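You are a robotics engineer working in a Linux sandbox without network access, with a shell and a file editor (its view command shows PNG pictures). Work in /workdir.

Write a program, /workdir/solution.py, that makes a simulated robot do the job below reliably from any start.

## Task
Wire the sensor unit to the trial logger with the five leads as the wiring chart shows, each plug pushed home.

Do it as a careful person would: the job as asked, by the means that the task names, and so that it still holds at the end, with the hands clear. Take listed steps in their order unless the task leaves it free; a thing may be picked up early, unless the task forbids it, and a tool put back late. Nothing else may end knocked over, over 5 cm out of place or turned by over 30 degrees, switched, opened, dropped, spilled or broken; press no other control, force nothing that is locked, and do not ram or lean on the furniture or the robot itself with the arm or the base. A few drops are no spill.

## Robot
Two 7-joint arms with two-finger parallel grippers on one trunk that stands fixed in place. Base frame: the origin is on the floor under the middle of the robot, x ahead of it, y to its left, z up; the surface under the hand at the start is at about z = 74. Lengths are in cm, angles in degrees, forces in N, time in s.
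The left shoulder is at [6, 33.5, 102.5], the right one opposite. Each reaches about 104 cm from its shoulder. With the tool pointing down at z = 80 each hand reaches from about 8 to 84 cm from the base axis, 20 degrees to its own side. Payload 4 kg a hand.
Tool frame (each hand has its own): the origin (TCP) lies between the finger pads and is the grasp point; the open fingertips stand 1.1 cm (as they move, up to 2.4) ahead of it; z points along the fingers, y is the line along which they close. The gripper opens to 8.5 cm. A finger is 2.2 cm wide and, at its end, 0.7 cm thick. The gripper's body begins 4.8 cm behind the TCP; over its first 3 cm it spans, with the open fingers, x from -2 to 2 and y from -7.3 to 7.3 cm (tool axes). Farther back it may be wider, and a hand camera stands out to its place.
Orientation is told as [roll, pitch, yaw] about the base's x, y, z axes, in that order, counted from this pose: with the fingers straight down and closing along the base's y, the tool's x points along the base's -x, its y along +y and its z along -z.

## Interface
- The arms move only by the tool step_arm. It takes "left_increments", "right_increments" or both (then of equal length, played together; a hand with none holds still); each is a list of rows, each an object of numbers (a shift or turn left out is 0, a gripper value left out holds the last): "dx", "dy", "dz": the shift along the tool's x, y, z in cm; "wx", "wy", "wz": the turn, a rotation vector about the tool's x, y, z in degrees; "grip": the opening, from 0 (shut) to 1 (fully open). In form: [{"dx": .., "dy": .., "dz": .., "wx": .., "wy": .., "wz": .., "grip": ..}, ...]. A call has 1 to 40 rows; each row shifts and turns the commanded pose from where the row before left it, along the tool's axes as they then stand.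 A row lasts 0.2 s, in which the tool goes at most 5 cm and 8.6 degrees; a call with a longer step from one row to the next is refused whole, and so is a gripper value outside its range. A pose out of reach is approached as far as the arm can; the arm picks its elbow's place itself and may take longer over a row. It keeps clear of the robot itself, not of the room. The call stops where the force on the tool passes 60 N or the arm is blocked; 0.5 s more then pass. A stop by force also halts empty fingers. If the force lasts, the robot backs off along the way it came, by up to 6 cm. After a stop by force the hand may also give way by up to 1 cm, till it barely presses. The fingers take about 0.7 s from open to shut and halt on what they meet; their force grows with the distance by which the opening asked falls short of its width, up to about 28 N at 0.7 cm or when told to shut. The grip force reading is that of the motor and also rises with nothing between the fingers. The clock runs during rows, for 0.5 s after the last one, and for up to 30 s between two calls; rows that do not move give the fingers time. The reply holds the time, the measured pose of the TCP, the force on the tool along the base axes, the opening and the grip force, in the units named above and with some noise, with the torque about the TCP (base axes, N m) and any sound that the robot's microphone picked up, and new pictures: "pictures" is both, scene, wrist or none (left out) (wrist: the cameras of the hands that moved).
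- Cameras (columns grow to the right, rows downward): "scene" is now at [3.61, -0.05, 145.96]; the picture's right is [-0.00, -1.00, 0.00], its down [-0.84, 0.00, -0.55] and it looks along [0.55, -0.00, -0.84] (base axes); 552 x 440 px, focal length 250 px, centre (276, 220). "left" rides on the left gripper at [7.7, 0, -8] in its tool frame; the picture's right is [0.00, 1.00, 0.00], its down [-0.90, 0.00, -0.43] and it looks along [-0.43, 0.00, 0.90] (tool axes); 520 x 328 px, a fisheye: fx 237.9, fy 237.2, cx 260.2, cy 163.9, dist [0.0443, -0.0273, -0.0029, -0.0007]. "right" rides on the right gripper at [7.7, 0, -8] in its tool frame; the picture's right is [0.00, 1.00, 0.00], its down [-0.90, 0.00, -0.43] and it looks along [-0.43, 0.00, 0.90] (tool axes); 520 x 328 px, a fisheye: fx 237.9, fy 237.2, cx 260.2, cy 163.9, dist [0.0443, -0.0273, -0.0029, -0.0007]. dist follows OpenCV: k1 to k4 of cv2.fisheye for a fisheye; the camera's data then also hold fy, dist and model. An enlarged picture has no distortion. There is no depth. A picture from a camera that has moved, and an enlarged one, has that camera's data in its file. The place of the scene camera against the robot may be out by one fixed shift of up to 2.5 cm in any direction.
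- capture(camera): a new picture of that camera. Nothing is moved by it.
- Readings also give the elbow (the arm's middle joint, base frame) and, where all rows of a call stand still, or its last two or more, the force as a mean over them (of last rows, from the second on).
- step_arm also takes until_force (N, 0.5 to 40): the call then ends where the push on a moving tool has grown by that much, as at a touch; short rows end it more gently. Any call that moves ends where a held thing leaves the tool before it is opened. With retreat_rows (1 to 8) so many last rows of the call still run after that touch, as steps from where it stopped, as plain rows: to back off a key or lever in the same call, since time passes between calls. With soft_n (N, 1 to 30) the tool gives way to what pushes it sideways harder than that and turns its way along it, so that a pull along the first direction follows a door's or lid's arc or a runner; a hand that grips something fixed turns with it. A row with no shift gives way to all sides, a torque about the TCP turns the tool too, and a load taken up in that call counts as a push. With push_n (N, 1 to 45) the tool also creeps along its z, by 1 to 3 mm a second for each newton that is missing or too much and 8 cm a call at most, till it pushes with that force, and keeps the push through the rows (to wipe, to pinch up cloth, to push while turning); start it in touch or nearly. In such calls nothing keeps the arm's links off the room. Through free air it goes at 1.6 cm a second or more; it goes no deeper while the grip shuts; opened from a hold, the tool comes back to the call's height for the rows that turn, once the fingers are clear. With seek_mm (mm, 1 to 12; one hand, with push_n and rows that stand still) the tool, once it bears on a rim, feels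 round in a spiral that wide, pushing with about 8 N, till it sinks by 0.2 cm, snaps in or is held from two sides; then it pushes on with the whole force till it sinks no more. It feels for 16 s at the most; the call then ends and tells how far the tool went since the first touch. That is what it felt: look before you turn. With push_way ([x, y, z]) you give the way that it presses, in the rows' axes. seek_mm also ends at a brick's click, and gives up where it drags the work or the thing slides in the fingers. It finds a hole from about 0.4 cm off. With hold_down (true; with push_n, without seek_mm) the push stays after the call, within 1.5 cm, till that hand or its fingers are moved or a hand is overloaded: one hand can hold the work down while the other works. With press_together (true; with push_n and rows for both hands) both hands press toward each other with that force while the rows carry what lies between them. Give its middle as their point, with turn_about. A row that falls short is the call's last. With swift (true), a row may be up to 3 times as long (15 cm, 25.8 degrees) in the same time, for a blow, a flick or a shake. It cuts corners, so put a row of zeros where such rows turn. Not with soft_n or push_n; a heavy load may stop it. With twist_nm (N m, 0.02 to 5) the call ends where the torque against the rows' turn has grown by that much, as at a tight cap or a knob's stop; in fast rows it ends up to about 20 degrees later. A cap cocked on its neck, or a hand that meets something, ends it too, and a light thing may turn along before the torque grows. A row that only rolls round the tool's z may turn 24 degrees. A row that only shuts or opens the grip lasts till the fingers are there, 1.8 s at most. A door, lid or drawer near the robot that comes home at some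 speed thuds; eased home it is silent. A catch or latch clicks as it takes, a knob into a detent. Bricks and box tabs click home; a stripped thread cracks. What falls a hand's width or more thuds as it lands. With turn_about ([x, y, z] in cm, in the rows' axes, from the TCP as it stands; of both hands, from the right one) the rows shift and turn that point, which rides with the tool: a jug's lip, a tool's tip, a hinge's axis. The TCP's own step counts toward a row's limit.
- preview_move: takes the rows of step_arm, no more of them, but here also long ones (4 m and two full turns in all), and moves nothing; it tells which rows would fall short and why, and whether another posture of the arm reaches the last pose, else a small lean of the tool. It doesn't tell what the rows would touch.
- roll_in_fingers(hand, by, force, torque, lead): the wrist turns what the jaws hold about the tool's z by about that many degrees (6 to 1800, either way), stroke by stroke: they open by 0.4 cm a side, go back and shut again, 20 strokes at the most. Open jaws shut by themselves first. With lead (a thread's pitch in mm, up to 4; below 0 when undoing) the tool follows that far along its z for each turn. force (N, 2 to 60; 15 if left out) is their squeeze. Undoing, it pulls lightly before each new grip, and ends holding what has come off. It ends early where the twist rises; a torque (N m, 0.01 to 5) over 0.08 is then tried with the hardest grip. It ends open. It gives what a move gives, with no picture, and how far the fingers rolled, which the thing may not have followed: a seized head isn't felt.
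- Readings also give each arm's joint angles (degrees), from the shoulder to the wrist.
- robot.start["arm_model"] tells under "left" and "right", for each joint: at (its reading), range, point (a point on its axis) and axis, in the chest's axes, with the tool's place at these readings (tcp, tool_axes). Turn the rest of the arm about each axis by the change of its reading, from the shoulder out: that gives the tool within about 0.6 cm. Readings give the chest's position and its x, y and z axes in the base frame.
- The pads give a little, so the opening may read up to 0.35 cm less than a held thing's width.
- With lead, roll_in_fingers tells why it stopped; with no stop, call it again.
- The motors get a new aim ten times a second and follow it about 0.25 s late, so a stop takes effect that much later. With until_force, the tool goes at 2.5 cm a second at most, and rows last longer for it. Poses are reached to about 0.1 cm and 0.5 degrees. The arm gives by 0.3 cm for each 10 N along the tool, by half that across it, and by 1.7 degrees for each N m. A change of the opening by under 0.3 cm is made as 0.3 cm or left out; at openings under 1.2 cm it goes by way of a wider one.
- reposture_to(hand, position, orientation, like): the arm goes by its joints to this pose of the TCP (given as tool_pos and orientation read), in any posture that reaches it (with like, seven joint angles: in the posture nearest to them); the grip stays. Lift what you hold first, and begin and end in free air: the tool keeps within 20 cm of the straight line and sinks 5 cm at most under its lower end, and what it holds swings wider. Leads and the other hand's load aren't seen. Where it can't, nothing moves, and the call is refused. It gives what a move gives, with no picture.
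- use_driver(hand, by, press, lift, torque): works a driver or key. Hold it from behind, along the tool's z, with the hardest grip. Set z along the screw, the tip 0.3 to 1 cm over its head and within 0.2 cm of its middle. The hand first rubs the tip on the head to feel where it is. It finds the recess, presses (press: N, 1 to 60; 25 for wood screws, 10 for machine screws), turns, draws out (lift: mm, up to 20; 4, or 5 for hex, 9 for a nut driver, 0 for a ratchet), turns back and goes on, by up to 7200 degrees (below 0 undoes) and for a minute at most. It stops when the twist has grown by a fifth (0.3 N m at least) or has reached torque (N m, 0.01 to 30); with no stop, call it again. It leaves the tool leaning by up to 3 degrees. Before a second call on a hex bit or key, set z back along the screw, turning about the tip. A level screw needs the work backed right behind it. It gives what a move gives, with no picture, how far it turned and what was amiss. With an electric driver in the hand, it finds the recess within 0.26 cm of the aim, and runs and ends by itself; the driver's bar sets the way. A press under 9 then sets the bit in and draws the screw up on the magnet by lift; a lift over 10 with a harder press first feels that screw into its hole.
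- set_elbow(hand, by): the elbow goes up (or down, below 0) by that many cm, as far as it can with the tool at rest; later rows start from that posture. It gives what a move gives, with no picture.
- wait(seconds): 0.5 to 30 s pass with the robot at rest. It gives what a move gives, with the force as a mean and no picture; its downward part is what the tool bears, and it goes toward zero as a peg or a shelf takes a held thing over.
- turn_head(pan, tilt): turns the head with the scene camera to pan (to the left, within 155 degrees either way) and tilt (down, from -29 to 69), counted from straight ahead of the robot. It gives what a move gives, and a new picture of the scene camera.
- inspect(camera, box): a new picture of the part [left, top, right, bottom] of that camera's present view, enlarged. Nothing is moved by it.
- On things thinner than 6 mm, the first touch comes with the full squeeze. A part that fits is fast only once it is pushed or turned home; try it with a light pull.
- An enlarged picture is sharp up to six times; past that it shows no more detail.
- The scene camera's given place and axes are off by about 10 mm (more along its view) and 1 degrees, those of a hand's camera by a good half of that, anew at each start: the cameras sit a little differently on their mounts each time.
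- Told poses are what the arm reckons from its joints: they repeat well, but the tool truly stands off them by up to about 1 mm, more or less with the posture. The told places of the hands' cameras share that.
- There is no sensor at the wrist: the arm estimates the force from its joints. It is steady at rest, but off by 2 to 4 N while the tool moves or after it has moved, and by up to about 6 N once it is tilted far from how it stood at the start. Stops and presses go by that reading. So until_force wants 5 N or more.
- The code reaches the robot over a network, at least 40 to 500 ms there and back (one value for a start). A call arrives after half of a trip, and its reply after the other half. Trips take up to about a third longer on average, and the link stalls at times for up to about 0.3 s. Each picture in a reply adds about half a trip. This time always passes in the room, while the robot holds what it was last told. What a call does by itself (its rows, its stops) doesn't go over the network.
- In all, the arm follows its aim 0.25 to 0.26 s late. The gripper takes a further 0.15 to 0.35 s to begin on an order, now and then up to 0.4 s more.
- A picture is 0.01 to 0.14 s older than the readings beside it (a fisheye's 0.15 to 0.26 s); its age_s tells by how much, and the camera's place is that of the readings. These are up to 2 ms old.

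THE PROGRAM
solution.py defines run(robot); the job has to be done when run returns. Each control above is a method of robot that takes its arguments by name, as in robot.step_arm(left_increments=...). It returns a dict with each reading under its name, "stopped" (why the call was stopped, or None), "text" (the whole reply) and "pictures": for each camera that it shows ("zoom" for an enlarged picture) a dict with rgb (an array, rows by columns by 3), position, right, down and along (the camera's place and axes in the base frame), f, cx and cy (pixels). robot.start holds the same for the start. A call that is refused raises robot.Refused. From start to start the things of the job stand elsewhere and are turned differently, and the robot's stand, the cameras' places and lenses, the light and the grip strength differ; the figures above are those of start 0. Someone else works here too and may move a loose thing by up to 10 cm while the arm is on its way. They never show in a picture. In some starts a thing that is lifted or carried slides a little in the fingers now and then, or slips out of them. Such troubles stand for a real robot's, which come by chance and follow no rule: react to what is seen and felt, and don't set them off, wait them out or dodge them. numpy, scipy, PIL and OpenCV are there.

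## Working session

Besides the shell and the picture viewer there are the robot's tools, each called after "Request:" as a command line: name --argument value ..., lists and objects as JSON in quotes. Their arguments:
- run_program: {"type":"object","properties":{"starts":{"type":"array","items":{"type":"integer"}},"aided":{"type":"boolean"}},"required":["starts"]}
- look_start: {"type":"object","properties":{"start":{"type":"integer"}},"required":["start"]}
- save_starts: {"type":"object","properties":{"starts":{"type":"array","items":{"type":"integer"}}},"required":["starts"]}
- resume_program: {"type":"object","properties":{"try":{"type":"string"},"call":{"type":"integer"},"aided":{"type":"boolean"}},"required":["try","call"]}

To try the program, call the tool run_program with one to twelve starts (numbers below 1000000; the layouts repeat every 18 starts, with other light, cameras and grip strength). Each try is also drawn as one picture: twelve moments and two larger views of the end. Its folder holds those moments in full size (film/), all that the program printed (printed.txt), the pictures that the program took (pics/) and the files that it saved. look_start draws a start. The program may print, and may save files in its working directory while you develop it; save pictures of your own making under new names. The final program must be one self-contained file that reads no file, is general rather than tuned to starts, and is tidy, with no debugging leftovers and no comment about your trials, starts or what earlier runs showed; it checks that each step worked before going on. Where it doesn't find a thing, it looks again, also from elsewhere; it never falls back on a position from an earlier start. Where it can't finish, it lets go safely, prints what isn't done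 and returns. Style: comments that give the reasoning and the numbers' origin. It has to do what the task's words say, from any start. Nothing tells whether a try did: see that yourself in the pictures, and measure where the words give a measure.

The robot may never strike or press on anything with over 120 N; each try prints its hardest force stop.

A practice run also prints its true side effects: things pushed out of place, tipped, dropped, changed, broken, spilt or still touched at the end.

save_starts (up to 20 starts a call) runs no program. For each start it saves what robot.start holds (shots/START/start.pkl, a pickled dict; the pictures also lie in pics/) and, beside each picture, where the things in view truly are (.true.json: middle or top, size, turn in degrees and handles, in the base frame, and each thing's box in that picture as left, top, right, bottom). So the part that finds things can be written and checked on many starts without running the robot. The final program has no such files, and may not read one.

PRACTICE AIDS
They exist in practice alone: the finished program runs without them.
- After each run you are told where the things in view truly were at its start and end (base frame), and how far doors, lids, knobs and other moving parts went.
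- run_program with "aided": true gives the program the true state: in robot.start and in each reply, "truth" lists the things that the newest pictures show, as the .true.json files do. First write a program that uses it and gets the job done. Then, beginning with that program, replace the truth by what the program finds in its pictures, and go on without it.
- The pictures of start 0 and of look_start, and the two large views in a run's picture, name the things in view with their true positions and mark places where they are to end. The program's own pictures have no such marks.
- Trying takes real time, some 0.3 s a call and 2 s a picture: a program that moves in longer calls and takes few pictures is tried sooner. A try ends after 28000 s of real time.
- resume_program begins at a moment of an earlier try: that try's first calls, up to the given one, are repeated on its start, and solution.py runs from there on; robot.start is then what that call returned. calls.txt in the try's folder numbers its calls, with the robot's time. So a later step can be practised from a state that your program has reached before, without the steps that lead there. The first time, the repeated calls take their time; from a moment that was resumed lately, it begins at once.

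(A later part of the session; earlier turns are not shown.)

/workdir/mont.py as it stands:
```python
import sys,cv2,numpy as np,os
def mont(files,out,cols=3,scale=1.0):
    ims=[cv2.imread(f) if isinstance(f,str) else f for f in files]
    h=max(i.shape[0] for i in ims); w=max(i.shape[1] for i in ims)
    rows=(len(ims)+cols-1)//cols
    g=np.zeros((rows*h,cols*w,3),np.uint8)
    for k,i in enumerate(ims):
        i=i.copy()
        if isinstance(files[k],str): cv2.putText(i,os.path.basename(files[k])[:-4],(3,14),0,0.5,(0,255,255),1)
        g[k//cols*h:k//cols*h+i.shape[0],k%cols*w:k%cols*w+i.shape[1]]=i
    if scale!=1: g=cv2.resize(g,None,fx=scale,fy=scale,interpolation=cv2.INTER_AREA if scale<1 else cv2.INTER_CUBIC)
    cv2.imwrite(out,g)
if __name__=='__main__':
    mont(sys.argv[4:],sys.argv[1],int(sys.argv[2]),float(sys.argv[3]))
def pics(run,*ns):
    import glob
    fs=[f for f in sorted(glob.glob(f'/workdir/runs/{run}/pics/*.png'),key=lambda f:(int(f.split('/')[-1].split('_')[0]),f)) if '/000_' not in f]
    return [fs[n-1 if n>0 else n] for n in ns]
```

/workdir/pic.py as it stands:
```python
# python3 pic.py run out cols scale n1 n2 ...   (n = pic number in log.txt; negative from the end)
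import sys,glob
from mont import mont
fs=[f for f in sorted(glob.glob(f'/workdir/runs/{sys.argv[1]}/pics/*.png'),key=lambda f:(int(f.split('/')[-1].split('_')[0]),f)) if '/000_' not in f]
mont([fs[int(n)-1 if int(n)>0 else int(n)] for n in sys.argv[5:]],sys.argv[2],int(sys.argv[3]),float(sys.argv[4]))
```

View /workdir/v/a.png

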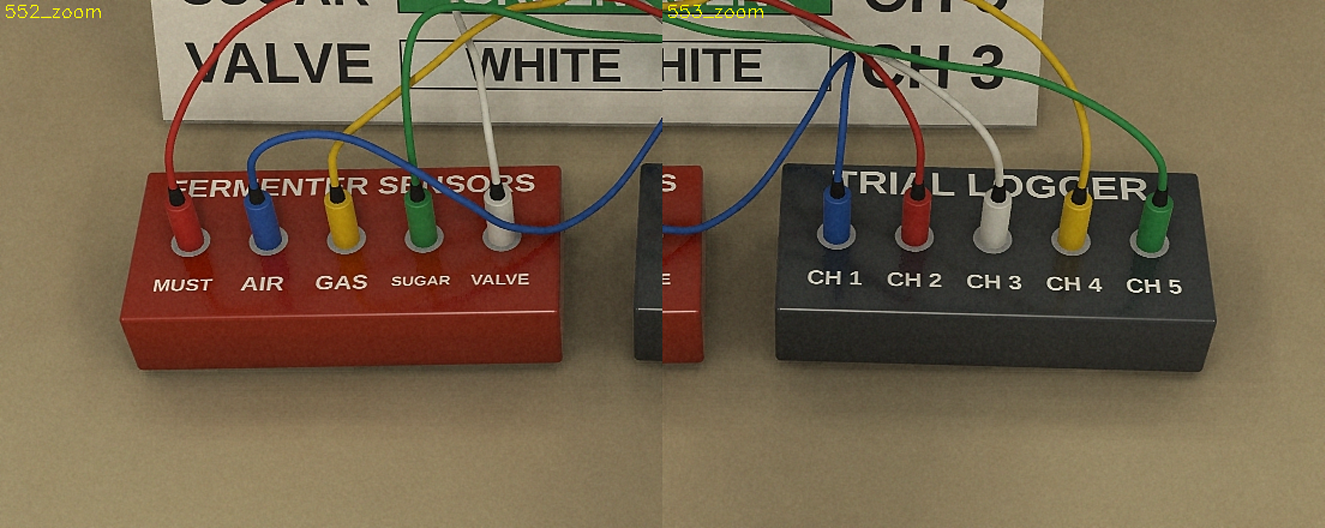

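View /workdir/runs/057_start510002/film.png

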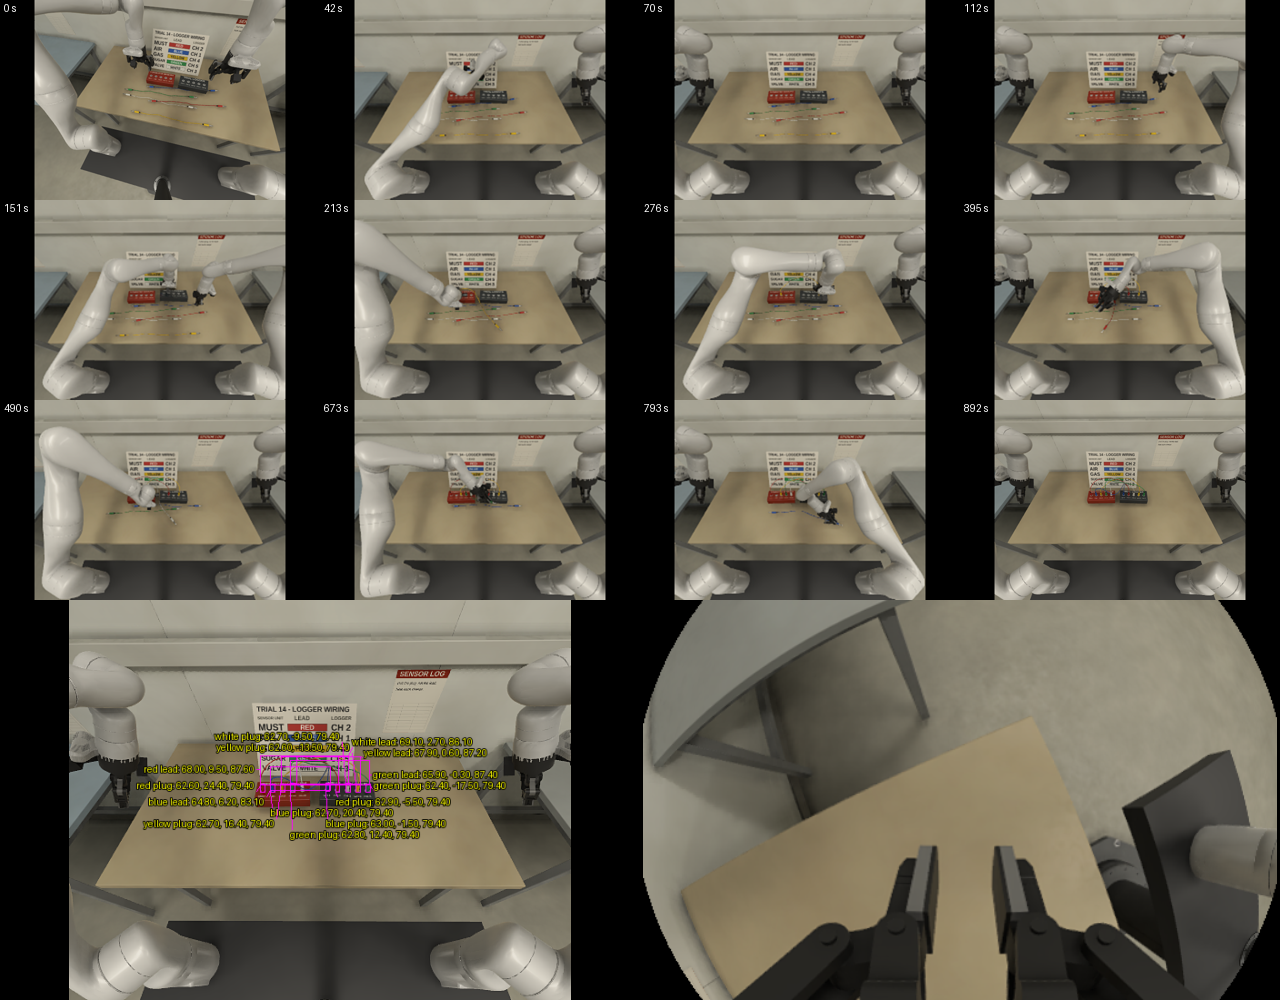

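Request:
run_program --starts '[520003,520004,520005,521014,521015,521023,522032,522035,523050,523052,524067,524080]'

```text
start 520003: the program ran to its end; ended at 742 s after 436 calls; force stops 0; side effects: none; picture: runs/058_start520003/film.png
truly, at the start (base frame, cm): red lead middle [36.3, -16.6, 74.3]; red plug middle [36.3, 8.3, 74.7], turned 179.0 degrees; red plug middle [36.3, -41.5, 74.7], turned 0.0 degrees; blue lead middle [46.5, -7.6, 74.3]; blue plug middle [45.8, 16.2, 74.7], turned 17.0 degrees; blue plug middle [47.3, -31.1, 74.7], turned -157.0 degrees; yellow lead middle [26.7, -13.4, 74.3]; yellow plug middle [28.0, 11.4, 74.7], turned 177.0 degrees; yellow plug middle [25.5, -38.3, 74.7], turned -2.0 degrees; green lead middle [45.2, 1.2, 74.4]; green plug middle [42.0, 25.9, 74.7], turned -173.0 degrees; green plug middle [48.5, -23.4, 74.7], turned 8.0 degrees; white lead middle [33.3, -5.8, 74.3]; white plug middle [32.7, 18.9, 74.7], turned 3.0 degrees; white plug middle [27.4, -29.5, 74.8], turned 136.0 degrees; sensor unit middle [56.0, 8.2, 76.4], turned -97.0 degrees
truly, at the end (base frame, cm): red lead middle [62.6, 1.5, 87.7]; red plug middle [57.0, 16.2, 79.4], turned -75.0 degrees; red plug middle [57.4, -13.2, 79.4], turned -178.0 degrees; blue lead middle [57.3, 2.3, 83.7]; blue plug middle [56.5, 12.2, 79.4], turned 30.0 degrees; blue plug middle [57.5, -9.2, 79.4], turned 173.0 degrees; yellow lead middle [60.9, -4.6, 87.7]; yellow plug middle [56.0, 8.2, 79.4], turned 39.0 degrees; yellow plug middle [57.0, -21.2, 79.4], turned -174.0 degrees; green lead middle [60.0, -10.4, 89.6]; green plug middle [55.5, 4.3, 79.4], turned -7.0 degrees; green plug middle [56.9, -25.2, 79.4], turned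 171.0 degrees; white lead middle [63.2, -9.8, 87.7]; white plug middle [55.0, 0.3, 79.4], turned 3.0 degrees; white plug middle [57.2, -17.2, 79.4], turned 114.0 degrees

start 520004: the program ran to its end; ended at 966 s after 494 calls; force stops 0; side effects: none; picture: runs/058_start520004/film.png
truly, at the start (base frame, cm): red lead middle [40.8, 10.3, 74.3]; red plug middle [40.0, 35.1, 74.7], turned -179.0 degrees; red plug middle [41.6, -14.6, 74.7], turned 2.0 degrees; blue lead middle [53.5, 11.5, 74.3]; blue plug middle [55.0, 36.4, 74.7], turned 176.0 degrees; blue plug middle [52.1, -13.3, 74.7], turned -3.0 degrees; yellow lead middle [31.5, 9.5, 74.3]; yellow plug middle [30.5, 34.4, 74.7], turned -178.0 degrees; yellow plug middle [32.4, -15.4, 74.7], turned 3.0 degrees; green lead middle [48.3, -1.5, 74.3]; green plug middle [44.9, 23.2, 74.7], turned -173.0 degrees; green plug middle [51.7, -26.1, 74.7], turned 8.0 degrees; white lead middle [35.6, -4.8, 74.3]; white plug middle [34.5, 20.0, 74.7], turned -178.0 degrees; white plug middle [36.8, -29.7, 74.7], turned 3.0 degrees; sensor unit middle [59.7, 18.2, 76.4], turned -92.0 degrees
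truly, at the end (base frame, cm): red lead middle [61.3, 10.7, 83.4]; red plug middle [60.1, 26.2, 79.4], turned -3.0 degrees; red plug middle [63.7, -2.8, 79.4], turned 154.0 degrees; blue lead middle [67.2, 11.0, 89.6]; blue plug middle [59.9, 22.2, 79.4], turned 5.0 degrees; blue plug middle [63.1, 1.1, 79.4], turned 126.0 degrees; yellow lead middle [68.0, 5.3, 86.7]; yellow plug middle [59.8, 18.2, 79.4], turned -12.0 degrees; yellow plug middle [65.0, -10.7, 79.4], turned -129.0 degrees; green lead middle [66.2, 2.1, 88.6]; green plug middle [59.6, 14.2, 79.4], turned 39.0 degrees; green plug middle [65.6, -14.7, 79.4], turned -168.0 degrees; white lead middle [66.7, 6.9, 86.6]; white plug middle [59.4, 10.2, 79.4], turned 37.0 degrees; white plug middle [64.4, -6.8, 79.4], turned -168.0 degrees

start 520005: the program ran to its end; ended at 825 s after 473 calls; force stops 0; side effects: none; picture: runs/058_start520005/film.png
truly, at the start (base frame, cm): red lead middle [28.9, -1.2, 74.3]; red plug middle [29.4, 23.7, 74.7], turned 179.0 degrees; red plug middle [28.5, -26.1, 74.7], turned -1.0 degrees; blue lead middle [49.7, 2.6, 74.3]; blue plug middle [49.1, 27.5, 74.7], turned -179.0 degrees; blue plug middle [50.4, -22.3, 74.7], turned 2.0 degrees; yellow lead middle [25.0, 13.7, 74.3]; yellow plug middle [24.1, 38.6, 74.7], turned -178.0 degrees; yellow plug middle [26.0, -11.1, 74.7], turned 3.0 degrees; green lead middle [44.1, 15.7, 74.3]; green plug middle [48.6, 40.2, 74.7], turned 169.0 degrees; green plug middle [39.6, -8.8, 74.7], turned -10.0 degrees; white lead middle [31.9, 14.6, 74.3]; white plug middle [30.0, 39.4, 74.7], turned -176.0 degrees; white plug middle [33.8, -10.2, 74.7], turned 5.0 degrees; trial logger middle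 [59.2, -2.5, 76.4], turned -86.0 degrees
truly, at the end (base frame, cm): red lead middle [61.5, 17.8, 89.3]; red plug middle [57.4, 31.2, 79.4], turned 51.0 degrees; red plug middle [59.0, 1.5, 79.4], turned -176.0 degrees; blue lead middle [59.3, 15.3, 83.7]; blue plug middle [57.5, 27.3, 79.4], turned -91.0 degrees; blue plug middle [58.7, 5.5, 79.4], turned -177.0 degrees; yellow lead middle [62.9, 7.7, 88.8]; yellow plug middle [57.6, 23.3, 79.4], turned 12.0 degrees; yellow plug middle [59.5, -6.5, 79.4], turned 157.0 degrees; green lead middle [61.3, 5.9, 87.2]; green plug middle [59.8, -10.5, 79.4], turned 173.0 degrees; white lead middle [60.5, 3.5, 82.4]; white plug middle [57.8, 15.3, 79.4], turned -3.0 degrees; white plug middle [59.2, -2.5, 79.4], turned 172.0 degrees; sensor unit middle [57.6, 23.2, 76.4], turned -88.0 degrees

start 521014: the program ran to its end; ended at 717 s after 422 calls; force stops 0; side effects: none; picture: runs/058_start521014/film.png
truly, at the start (base frame, cm): red lead middle [47.8, -1.4, 74.4]; red plug middle [52.8, 22.9, 74.7], turned 168.0 degrees; red plug middle [44.3, -25.9, 74.7], turned -8.0 degrees; blue lead middle [59.3, 12.9, 74.3]; blue plug middle [59.3, 37.8, 74.7], turned 179.0 degrees; blue plug middle [59.3, -12.0, 74.7], turned 0.0 degrees; yellow lead middle [40.7, 7.3, 74.3]; yellow plug middle [41.5, 32.1, 74.7], turned 178.0 degrees; yellow plug middle [39.9, -17.6, 74.7], turned -1.0 degrees; green lead middle [53.3, 9.3, 74.3]; green plug middle [55.6, 33.8, 74.7], turned -6.0 degrees; green plug middle [49.8, -15.2, 74.7], turned 175.0 degrees; white lead middle [50.1, 1.6, 74.4]; white plug middle [45.7, 26.1, 74.7], turned -173.0 degrees; white plug middle [56.1, -22.5, 74.7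], turned 20.0 degrees; trial logger middle [69.9, -2.6, 76.4], turned -92.0 degrees
truly, at the end (base frame, cm): red lead middle [75.1, 15.5, 87.0]; red plug middle [69.2, 30.3, 79.4], turned -35.0 degrees; red plug middle [70.0, 1.4, 79.4], turned 172.0 degrees; blue lead middle [76.4, 14.6, 88.5]; blue plug middle [69.5, 26.3, 79.4], turned 11.0 degrees; blue plug middle [70.2, 5.4, 79.4], turned 137.0 degrees; yellow lead middle [75.1, 9.8, 86.8]; yellow plug middle [69.9, 22.3, 79.4], turned 32.0 degrees; yellow plug middle [69.7, -6.6, 79.4], turned -173.0 degrees; green lead middle [74.7, 2.7, 87.3]; green plug middle [70.2, 18.3, 79.4], turned 4.0 degrees; green plug middle [69.6, -10.6, 79.4], turned 129.0 degrees; white lead middle [77.2, 8.5, 87.6]; white plug middle [70.6, 14.3, 79.4], turned 21.0 degrees; white plug middle [69.9, -2.6, 79.4], turned -169.0 degrees

start 521015: the program ran to its end; ended at 790 s after 479 calls; force stops 0; side effects: none; picture: runs/058_start521015/film.png
truly, at the start (base frame, cm): red lead middle [36.1, 11.9, 74.3]; red plug middle [34.8, 36.7, 74.7], turned 4.0 degrees; red plug middle [36.1, -13.0, 74.7], turned 5.0 degrees; blue lead middle [45.0, 14.1, 74.3]; blue plug middle [44.5, 39.0, 74.7], turned -179.0 degrees; blue plug middle [45.5, -10.8, 74.7], turned 2.0 degrees; yellow lead middle [26.6, 3.1, 74.3]; yellow plug middle [27.1, 28.0, 74.7], turned 178.0 degrees; yellow plug middle [26.1, -21.8, 74.7], turned -1.0 degrees; green lead middle [48.3, 5.0, 74.3]; green plug middle [47.5, 29.8, 74.7], turned -179.0 degrees; green plug middle [49.1, -19.9, 74.7], turned 2.0 degrees; white lead middle [34.0, 0.6, 74.3]; white plug middle [34.2, 25.5, 74.7], turned 179.0 degrees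; white plug middle [33.9, -24.3, 74.7], turned 0.0 degrees; trial logger middle [56.4, -2.8, 76.4], turned -88.0 degrees
truly, at the end (base frame, cm): red lead middle [61.0, 17.5, 87.8]; red plug middle [56.7, 31.1, 79.4], turned 53.0 degrees; red plug middle [56.2, 1.2, 79.4], turned -174.0 degrees; blue lead middle [56.8, 12.9, 83.9]; blue plug middle [56.4, 27.1, 79.4], turned 9.0 degrees; blue plug middle [56.1, 5.2, 79.4], turned 119.0 degrees; yellow lead middle [61.2, 9.8, 87.3]; yellow plug middle [56.0, 23.1, 79.4], turned 46.0 degrees; yellow plug middle [56.5, -6.8, 79.4], turned -167.0 degrees; green lead middle [59.8, 5.6, 89.0]; green plug middle [55.6, 19.2, 79.4], turned 32.0 degrees; green plug middle [56.6, -10.8, 79.4], turned -177.0 degrees; white lead middle [63.0, 8.2, 87.4]; white plug middle [55.3, 15.2, 79.4], turned -32.0 degrees; white plug middle [56.4, -2.8, 79.4], turned -169.0 degrees; sensor unit middle [56.0, 23.1, 76.4], turned -95.0 degrees

start 521023: the program ran to its end; ended at 882 s after 472 calls; force stops 0; side effects: none; picture: runs/058_start521023/film.png
truly, at the start (base frame, cm): red lead middle [47.1, 0.1, 74.3]; red plug middle [45.1, 24.9, 74.7], turned -176.0 degrees; red plug middle [49.2, -24.7, 74.7], turned 5.0 degrees; blue lead middle [56.2, 9.2, 74.3]; blue plug middle [55.7, 34.2, 74.7], turned 1.0 degrees; blue plug middle [55.8, -15.7, 74.7], turned 178.0 degrees; yellow lead middle [35.0, 16.6, 74.3]; yellow plug middle [34.6, 41.5, 74.7], turned -180.0 degrees; yellow plug middle [35.5, -8.3, 74.7], turned 1.0 degrees; green lead middle [54.6, 0.2, 74.3]; green plug middle [49.9, 24.7, 74.7], turned -169.0 degrees; green plug middle [59.6, -24.2, 74.7], turned 12.0 degrees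; white lead middle [40.4, 16.7, 74.3]; white plug middle [40.5, 41.6, 74.7], turned 179.0 degrees; white plug middle [40.3, -8.2, 74.7], turned 0.0 degrees; sensor unit middle [65.8, 22.6, 76.4], turned -84.0 degrees
truly, at the end (base frame, cm): red lead middle [70.3, 17.2, 87.1]; red plug middle [65.0, 30.6, 79.4], turned 40.0 degrees; red plug middle [65.0, 1.5, 79.4], turned -180.0 degrees; blue lead middle [67.0, 17.5, 85.7]; blue plug middle [65.4, 26.6, 79.4], turned 31.0 degrees; blue plug middle [65.0, 5.5, 79.4], turned 169.0 degrees; yellow lead middle [71.1, 8.0, 87.0]; yellow plug middle [65.9, 22.6, 79.4], turned -1.0 degrees; yellow plug middle [65.0, -6.5, 79.4], turned -172.0 degrees; green lead middle [70.5, 2.7, 87.7]; green plug middle [66.3, 18.7, 79.4], turned -1.0 degrees; green plug middle [65.0, -10.5, 79.4], turned 131.0 degrees; white lead middle [73.3, 4.6, 86.6]; white plug middle [66.7, 14.7, 79.4], turned 1.0 degrees; white plug middle [65.0, -2.5, 79.4], turned 158.0 degrees

start 522032: the program ran to its end; ended at 857 s after 448 calls; force stops 0; side effects: none; picture: runs/058_start522032/film.png
truly, at the start (base frame, cm): red lead middle [46.2, 4.7, 74.3]; red plug middle [46.0, 29.6, 74.7], turned -180.0 degrees; red plug middle [46.5, -20.2, 74.7], turned 1.0 degrees; blue lead middle [57.3, 4.9, 74.3]; blue plug middle [57.9, 29.8, 74.7], turned 178.0 degrees; blue plug middle [56.9, -20.0, 74.7], turned -1.0 degrees; yellow lead middle [41.0, -9.4, 74.3]; yellow plug middle [39.1, 15.5, 74.7], turned -176.0 degrees; yellow plug middle [43.1, -34.2, 74.7], turned 6.0 degrees; green lead middle [54.5, -4.1, 74.3]; green plug middle [53.4, 20.7, 74.7], turned -178.0 degrees; green plug middle [55.7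, -29.0, 74.7], turned 3.0 degrees; white lead middle [42.7, 1.2, 74.3]; white plug middle [42.6, 26.0, 74.7], turned 179.0 degrees; white plug middle [43.5, -23.7, 74.7], turned 4.0 degrees; trial logger middle [66.3, -13.1, 76.4], turned -99.0 degrees
truly, at the end (base frame, cm): red lead middle [72.0, 6.7, 87.8]; red plug middle [67.5, 20.1, 79.4], turned 55.0 degrees; red plug middle [66.9, -9.1, 79.4], turned 175.0 degrees; blue lead middle [69.3, 1.1, 85.8]; blue plug middle [68.2, 16.2, 79.4], turned 8.0 degrees; blue plug middle [67.6, -5.2, 79.4], turned 129.0 degrees; yellow lead middle [73.1, -2.8, 86.1]; yellow plug middle [68.9, 12.2, 79.4], turned 53.0 degrees; yellow plug middle [65.6, -17.0, 79.4], turned 179.0 degrees; green lead middle [69.4, -6.7, 85.7]; green plug middle [69.6, 8.3, 79.4], turned 12.0 degrees; green plug middle [65.0, -21.0, 79.4], turned 125.0 degrees; white lead middle [75.4, -5.6, 84.1]; white plug middle [70.3, 4.4, 79.4], turned 8.0 degrees; white plug middle [66.3, -13.1, 79.4], turned 125.0 degrees

start 522035: the program ran to its end; ended at 856 s after 473 calls; force stops 0; side effects: none; picture: runs/058_start522035/film.png
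truly, at the start (base frame, cm): red lead middle [46.3, -2.2, 74.3]; red plug middle [47.0, 22.7, 74.7], turned 178.0 degrees; red plug middle [45.6, -27.0, 74.7], turned -1.0 degrees; blue lead middle [55.3, -5.4, 74.3]; blue plug middle [54.3, 19.5, 74.7], turned -178.0 degrees; blue plug middle [56.4, -30.3, 74.7], turned 3.0 degrees; yellow lead middle [35.2, -6.3, 74.3]; yellow plug middle [35.2, 18.6, 74.7], turned 180.0 degrees; yellow plug middle [35.3, -31.2, 74.7], turned 1.0 degrees; green lead middle [48.7, -11.6, 74.3]; green plug middle [48.2, 13.3, 74.7], turned -179.0 degrees; green plug middle [49.3, -36.5, 74.7], turned 2.0 degrees; white lead middle [40.2, -8.1, 74.3]; white plug middle [40.8, 16.8, 74.7], turned 178.0 degrees; white plug middle [39.6, -33.0, 74.7], turned -1.0 degrees; sensor unit middle [63.0, 7.7, 76.4], turned -89.0 degrees
truly, at the end (base frame, cm): red lead middle [65.1, -0.9, 84.4]; red plug middle [62.8, 15.7, 79.4], turned -5.0 degrees; red plug middle [65.0, -13.5, 79.4], turned 150.0 degrees; blue lead middle [69.3, -0.8, 88.7]; blue plug middle [62.9, 11.7, 79.4], turned 56.0 degrees; blue plug middle [65.0, -9.5, 79.4], turned 173.0 degrees; yellow lead middle [69.0, -6.8, 82.4]; yellow plug middle [63.0, 7.7, 79.4], turned -7.0 degrees; yellow plug middle [65.0, -21.5, 79.4], turned -162.0 degrees; green lead middle [67.5, -8.5, 88.6]; green plug middle [63.0, 3.7, 79.4], turned 39.0 degrees; green plug middle [65.0, -25.5, 79.4], turned 179.0 degrees; white lead middle [71.1, -9.7, 88.2]; white plug middle [63.1, -0.3, 79.4], turned 2.0 degrees; white plug middle [65.0, -17.5, 79.4], turned 135.0 degrees

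start 523050: the program ran to its end; ended at 890 s after 531 calls; force stops 0; side effects: none; picture: runs/058_start523050/film.png
truly, at the start (base frame, cm): red lead middle [44.9, -5.0, 74.3]; red plug middle [45.5, 19.7, 74.7], turned 0.0 degrees; red plug middle [43.1, -29.7, 74.7], turned 178.0 degrees; blue lead middle [56.0, -2.2, 74.3]; blue plug middle [55.2, 22.7, 74.7], turned -179.0 degrees; blue plug middle [56.9, -27.0, 74.7], turned 2.0 degrees; yellow lead middle [36.8, 6.1, 74.3]; yellow plug middle [37.2, 30.9, 74.7], turned 179.0 degrees; yellow plug middle [36.5, -18.8, 74.7], turned 0.0 degrees; green lead middle [61.6, 15.5, 74.3]; green plug middle [65.0, 40.2, 74.7], turned 169.0 degrees; green plug middle [58.1, -9.1, 74.7], turned -6.0 degrees; white lead middle [45.3, 6.3, 74.3]; white plug middle [41.3, 30.8, 74.7], turned -173.0 degrees; white plug middle [48.3, -18.4, 74.7], turned 1.0 degrees; sensor unit middle [65.1, 18.2, 76.5], turned -90.0 degrees
truly, at the end (base frame, cm): red lead middle [66.4, 11.7, 83.9]; red plug middle [65.1, 26.2, 79.4], turned -4.0 degrees; red plug middle [67.1, -2.9, 79.4], turned 180.0 degrees; blue lead middle [67.8, 8.6, 83.9]; blue plug middle [65.1, 22.2, 79.4], turned -94.0 degrees; blue plug middle [67.0, 1.1, 79.4], turned -174.0 degrees; yellow lead middle [71.3, 3.6, 88.4]; yellow plug middle [65.1, 18.2, 79.4], turned -9.0 degrees; yellow plug middle [67.3, -10.8, 79.4], turned 173.0 degrees; green lead middle [69.9, 0.2, 89.8]; green plug middle [65.1, 14.2, 79.4], turned 5.0 degrees; green plug middle [67.4, -14.8, 79.4], turned 174.0 degrees; white lead middle [73.1, 1.8, 88.6]; white plug middle [65.1, 10.2, 79.4], turned -6.0 degrees; white plug middle [67.2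, -6.9, 79.4], turned 175.0 degrees

start 523052: the program ran to its end; ended at 1040 s after 522 calls; force stops 0; side effects: none; picture: runs/058_start523052/film.png
truly, at the start (base frame, cm): red lead middle [46.1, -6.6, 74.3]; red plug middle [42.3, 18.0, 74.7], turned 1.0 degrees; red plug middle [49.2, -31.4, 74.7], turned -173.0 degrees; blue lead middle [58.1, -1.5, 74.2]; blue plug middle [54.6, 23.2, 74.7], turned -172.0 degrees; blue plug middle [61.8, -26.1, 75.0], turned 53.0 degrees; yellow lead middle [31.9, 2.7, 74.3]; yellow plug middle [31.2, 27.6, 74.7], turned -179.0 degrees; yellow plug middle [32.7, -22.2, 74.7], turned 2.0 degrees; green lead middle [50.3, 14.2, 74.3]; green plug middle [48.3, 39.0, 74.7], turned -176.0 degrees; green plug middle [52.4, -10.6, 74.7], turned 5.0 degrees; white lead middle [43.5, 13.9, 74.3]; white plug middle [43.5, 38.8, 74.7], turned 180.0 degrees; white plug middle [43.5, -10.9, 74.7], turned 0.0 degrees; trial logger middle [62.7, -9.5, 76.5], turned -92.0 degrees
truly, at the end (base frame, cm): red lead middle [68.1, 9.5, 87.3]; red plug middle [62.6, 24.4, 79.4], turned 11.0 degrees; red plug middle [62.9, -5.5, 79.4], turned 171.0 degrees; blue lead middle [64.9, 7.0, 83.3]; blue plug middle [62.7, 20.4, 79.4], turned -130.0 degrees; blue plug middle [63.0, -1.5, 79.4], turned -176.0 degrees; yellow lead middle [68.1, 0.6, 86.9]; yellow plug middle [62.7, 16.4, 79.4], turned -6.0 degrees; yellow plug middle [62.6, -13.5, 79.4], turned 136.0 degrees; green lead middle [66.0, -0.3, 87.1]; green plug middle [62.4, -17.5, 79.4], turned -116.0 degrees; white lead middle [69.2, 2.7, 85.8]; white plug middle [62.9, 8.4, 79.4], turned -1.0 degrees; white plug middle [62.7, -9.5, 79.4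], turned -104.0 degrees

start 524067: the program ran to its end; ended at 833 s after 515 calls; force stops 0; side effects: none; picture: runs/058_start524067/film.png
truly, at the start (base frame, cm): red lead middle [43.4, -16.3, 74.3]; red plug middle [42.8, 8.5, 74.7], turned -179.0 degrees; red plug middle [44.0, -41.2, 74.7], turned 2.0 degrees; blue lead middle [59.0, -14.7, 74.3]; blue plug middle [53.8, 9.7, 74.7], turned 13.0 degrees; blue plug middle [63.9, -39.1, 74.7], turned -170.0 degrees; yellow lead middle [29.9, -5.7, 74.3]; yellow plug middle [30.3, 19.2, 74.7], turned 179.0 degrees; yellow plug middle [29.5, -30.6, 74.7], turned 1.0 degrees; green lead middle [39.5, -14.8, 74.3]; green plug middle [40.7, 10.1, 74.7], turned 174.0 degrees; green plug middle [39.4, -39.7, 74.7], turned 0.0 degrees; white lead middle [37.0, 0.4, 74.3]; white plug middle [37.3, 25.2, 74.7], turned 177.0 degrees; white plug middle [30.3, -23.1, 74.8], turned 20.0 degrees; sensor unit middle [62.8, 6.9, 76.4], turned -89.0 degrees
truly, at the end (base frame, cm): red lead middle [64.7, -0.5, 89.5]; red plug middle [62.7, 14.9, 79.4], turned -65.0 degrees; red plug middle [59.2, -14.4, 79.4], turned 177.0 degrees; blue lead middle [60.2, -3.7, 82.6]; blue plug middle [62.7, 10.9, 79.4], turned 153.0 degrees; blue plug middle [59.0, -10.4, 79.4], turned 177.0 degrees; yellow lead middle [66.5, -8.9, 87.7]; yellow plug middle [62.8, 6.9, 79.4], turned -3.0 degrees; yellow plug middle [59.6, -22.4, 79.4], turned 157.0 degrees; green lead middle [65.2, -10.7, 89.2]; green plug middle [62.9, 2.9, 79.4], turned 30.0 degrees; green plug middle [59.8, -26.3, 79.4], turned -177.0 degrees; white lead middle [68.3, -12.2, 87.2]; white plug middle [63.0, -1.1, 79.4], turned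 1.0 degrees; white plug middle [59.4, -18.4, 79.4], turned 165.0 degrees

start 524080: the program ran to its end; ended at 830 s after 415 calls; force stops 0; side effects: none; picture: runs/058_start524080/film.png
truly, at the start (base frame, cm): red lead middle [53.6, -12.0, 74.4]; red plug middle [46.9, 11.8, 74.7], turned 12.0 degrees; red plug middle [57.1, -36.6, 74.7], turned -175.0 degrees; blue lead middle [51.1, -10.1, 74.3]; blue plug middle [57.2, 13.6, 74.7], turned 169.0 degrees; blue plug middle [47.8, -33.9, 74.7], turned 8.0 degrees; yellow lead middle [36.0, -10.8, 74.3]; yellow plug middle [34.5, 14.1, 74.7], turned -177.0 degrees; yellow plug middle [37.6, -35.6, 74.7], turned 4.0 degrees; green lead middle [50.0, 2.2, 74.5]; green plug middle [54.3, 26.3, 74.7], turned -5.0 degrees; green plug middle [51.4, -21.4, 74.7], turned -148.0 degrees; white lead middle [44.2, 5.8, 74.3]; white plug middle [44.1, 30.7, 74.7], turned 180.0 degrees; white plug middle [44.3, -19.1, 74.7], turned 1.0 degrees; trial logger middle [68.2, -13.0, 76.4], turned -94.0 degrees
truly, at the end (base frame, cm): red lead middle [75.3, 4.9, 87.8]; red plug middle [71.4, 20.1, 79.4], turned -43.0 degrees; red plug middle [68.4, -9.0, 79.4], turned 167.0 degrees; blue lead middle [74.1, 2.0, 86.2]; blue plug middle [70.3, 16.3, 79.4], turned -22.0 degrees; blue plug middle [68.7, -5.0, 79.4], turned 117.0 degrees; yellow lead middle [74.0, -2.1, 87.4]; yellow plug middle [69.2, 12.4, 79.4], turned 16.0 degrees; yellow plug middle [67.9, -17.0, 79.4], turned -176.0 degrees; green lead middle [73.0, -6.1, 87.8]; green plug middle [68.1, 8.6, 79.4], turned -9.0 degrees; green plug middle [67.7, -21.0, 79.4], turned 145.0 degrees; white lead middle [74.9, -3.1, 86.5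]; white plug middle [67.0, 4.7, 79.4], turned -25.0 degrees; white plug middle [68.2, -13.0, 79.4], turned 170.0 degrees
```

```bash
cd /workdir && python3 -c "print([s%18 for s in [520003, 520004, 520005, 521014, 521015, 521023, 522032, 522035, 523050, 523052, 524067, 524080]])"; for f in runs/058_*/printed.txt; do if [ -s $f ]; then echo $f; cat $f; fi; done; cmp solution.py keep/final_057.py && echo same; grep -n -i "open(\|truth\|debug\|TODO\|seed\|layout\|imwrite\|print(" solution.py
```

```text
[1, 2, 3, 4, 5, 13, 14, 17, 6, 8, 15, 10]
same
255:    def learn_print(self, pictures):
703:        seeds = np.random.default_rng(0).uniform([-120, 5, -120, 30, -180, -110, -180],
705:        starts, there = self.solve(seeds, way[0], 22)
1212:            self.boxes[which].learn_print([close])
1260:            seen.learn_print([picture.remounted(mount)])
1940:            print(f"Setback: {trouble}.")
1966:            print("Not done: the boxes and the wiring chart could not be made out, so no lead is in.")
1971:                print(f"Not done: the {colour} lead is not {state} the {name}.")
```

```bash
cd /workdir && python3 pic.py 058_start520005 v/a.png 2 1.1 -2 -1; python3 pic.py 058_start523052 v/b.png 2 1.1 -2 -1; head -c 1200 runs/058_start523052/calls.txt; echo; for w in thud crack blocked "left the" slid slip pop; do echo "$w: $(grep -il "$w" runs/05[78]_*/calls.txt | wc -l)"; done
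```

```text
1 3.7 s step_arm
2 6.6 s step_arm
3 11.7 s reposture_to
4 13.3 s reposture_to
5 21.9 s reposture_to
6 26.3 s reposture_to
7 29.1 s reposture_to
8 34.3 s reposture_to
9 35.8 s turn_head
10 36.4 s inspect
11 41.0 s inspect
12 42.9 s step_arm
13 48.0 s reposture_to
14 49.1 s step_arm
15 49.5 s capture
16 53.9 s reposture_to
17 55.0 s step_arm
18 55.4 s capture
19 61.4 s reposture_to
20 62.5 s step_arm
21 62.9 s capture
22 68.2 s reposture_to
23 69.3 s step_arm
24 69.7 s capture
25 77.7 s reposture_to
26 78.8 s step_arm
27 83.1 s reposture_to
28 84.2 s step_arm
29 84.6 s capture
30 90.6 s reposture_to
31 91.7 s step_arm
32 92.1 s capture
33 97.3 s reposture_to
34 98.4 s step_arm
35 98.8 s capture
36 108.4 s reposture_to
37 109.6 s step_arm
38 110.0 s capture
39 114.6 s reposture_to
40 115.0 s inspect
41 115.6 s inspect
42 116.5 s inspect
43 117.1 s inspect
44 117.7 s inspect
45 118.9 s inspect
46 119.5 s inspect
47 124.1 s reposture_to
48 125.6 s step_arm
49 126.7 s step_arm
50 127.1 s capture
51 128.9 s step_arm
52 130.0 s step_arm
53 132.9 s step_arm
54 134.6 s step_arm
55 138.1 s step_arm
56 144.0 s reposture_to
57 145.7 s step_arm
58 147.2 s step_arm
59 148.7 s step_arm
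60 150.2 s 
thud: 0
crack: 0
blocked: 0
left the: 0
slid: 0
slip: 0
pop: 0
```

View /workdir/v/a.png

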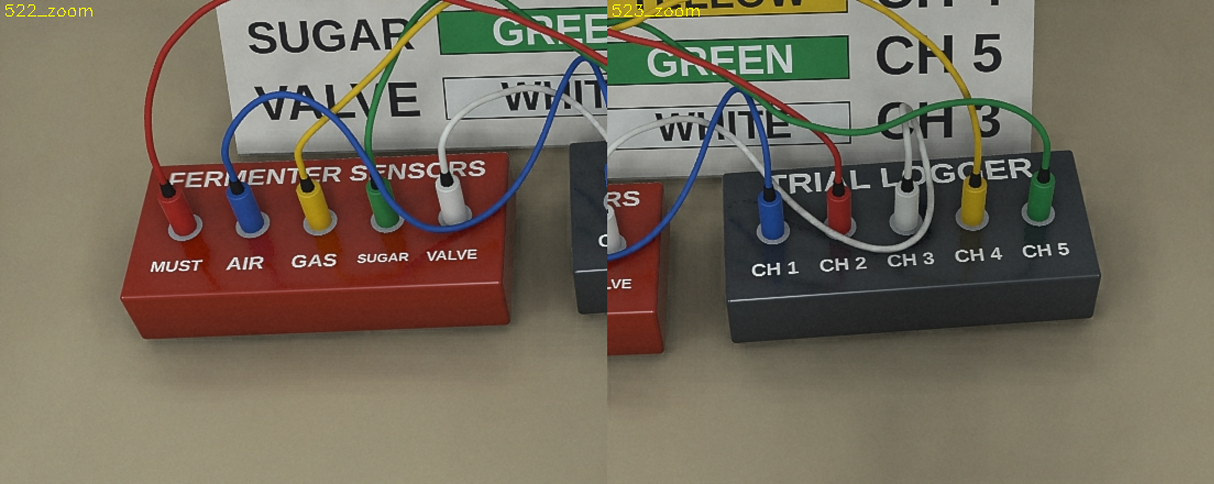

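View /workdir/v/b.png

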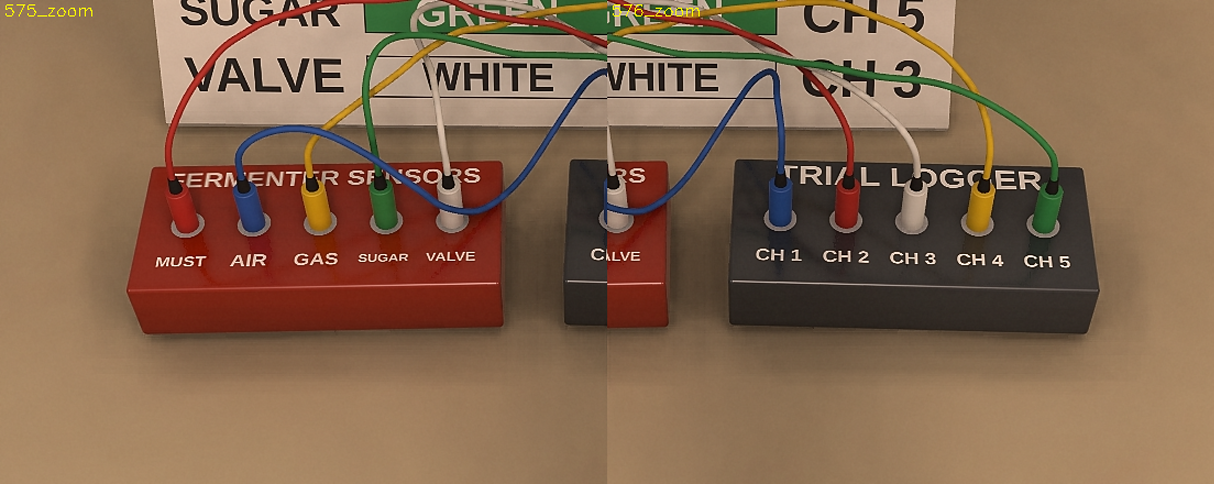

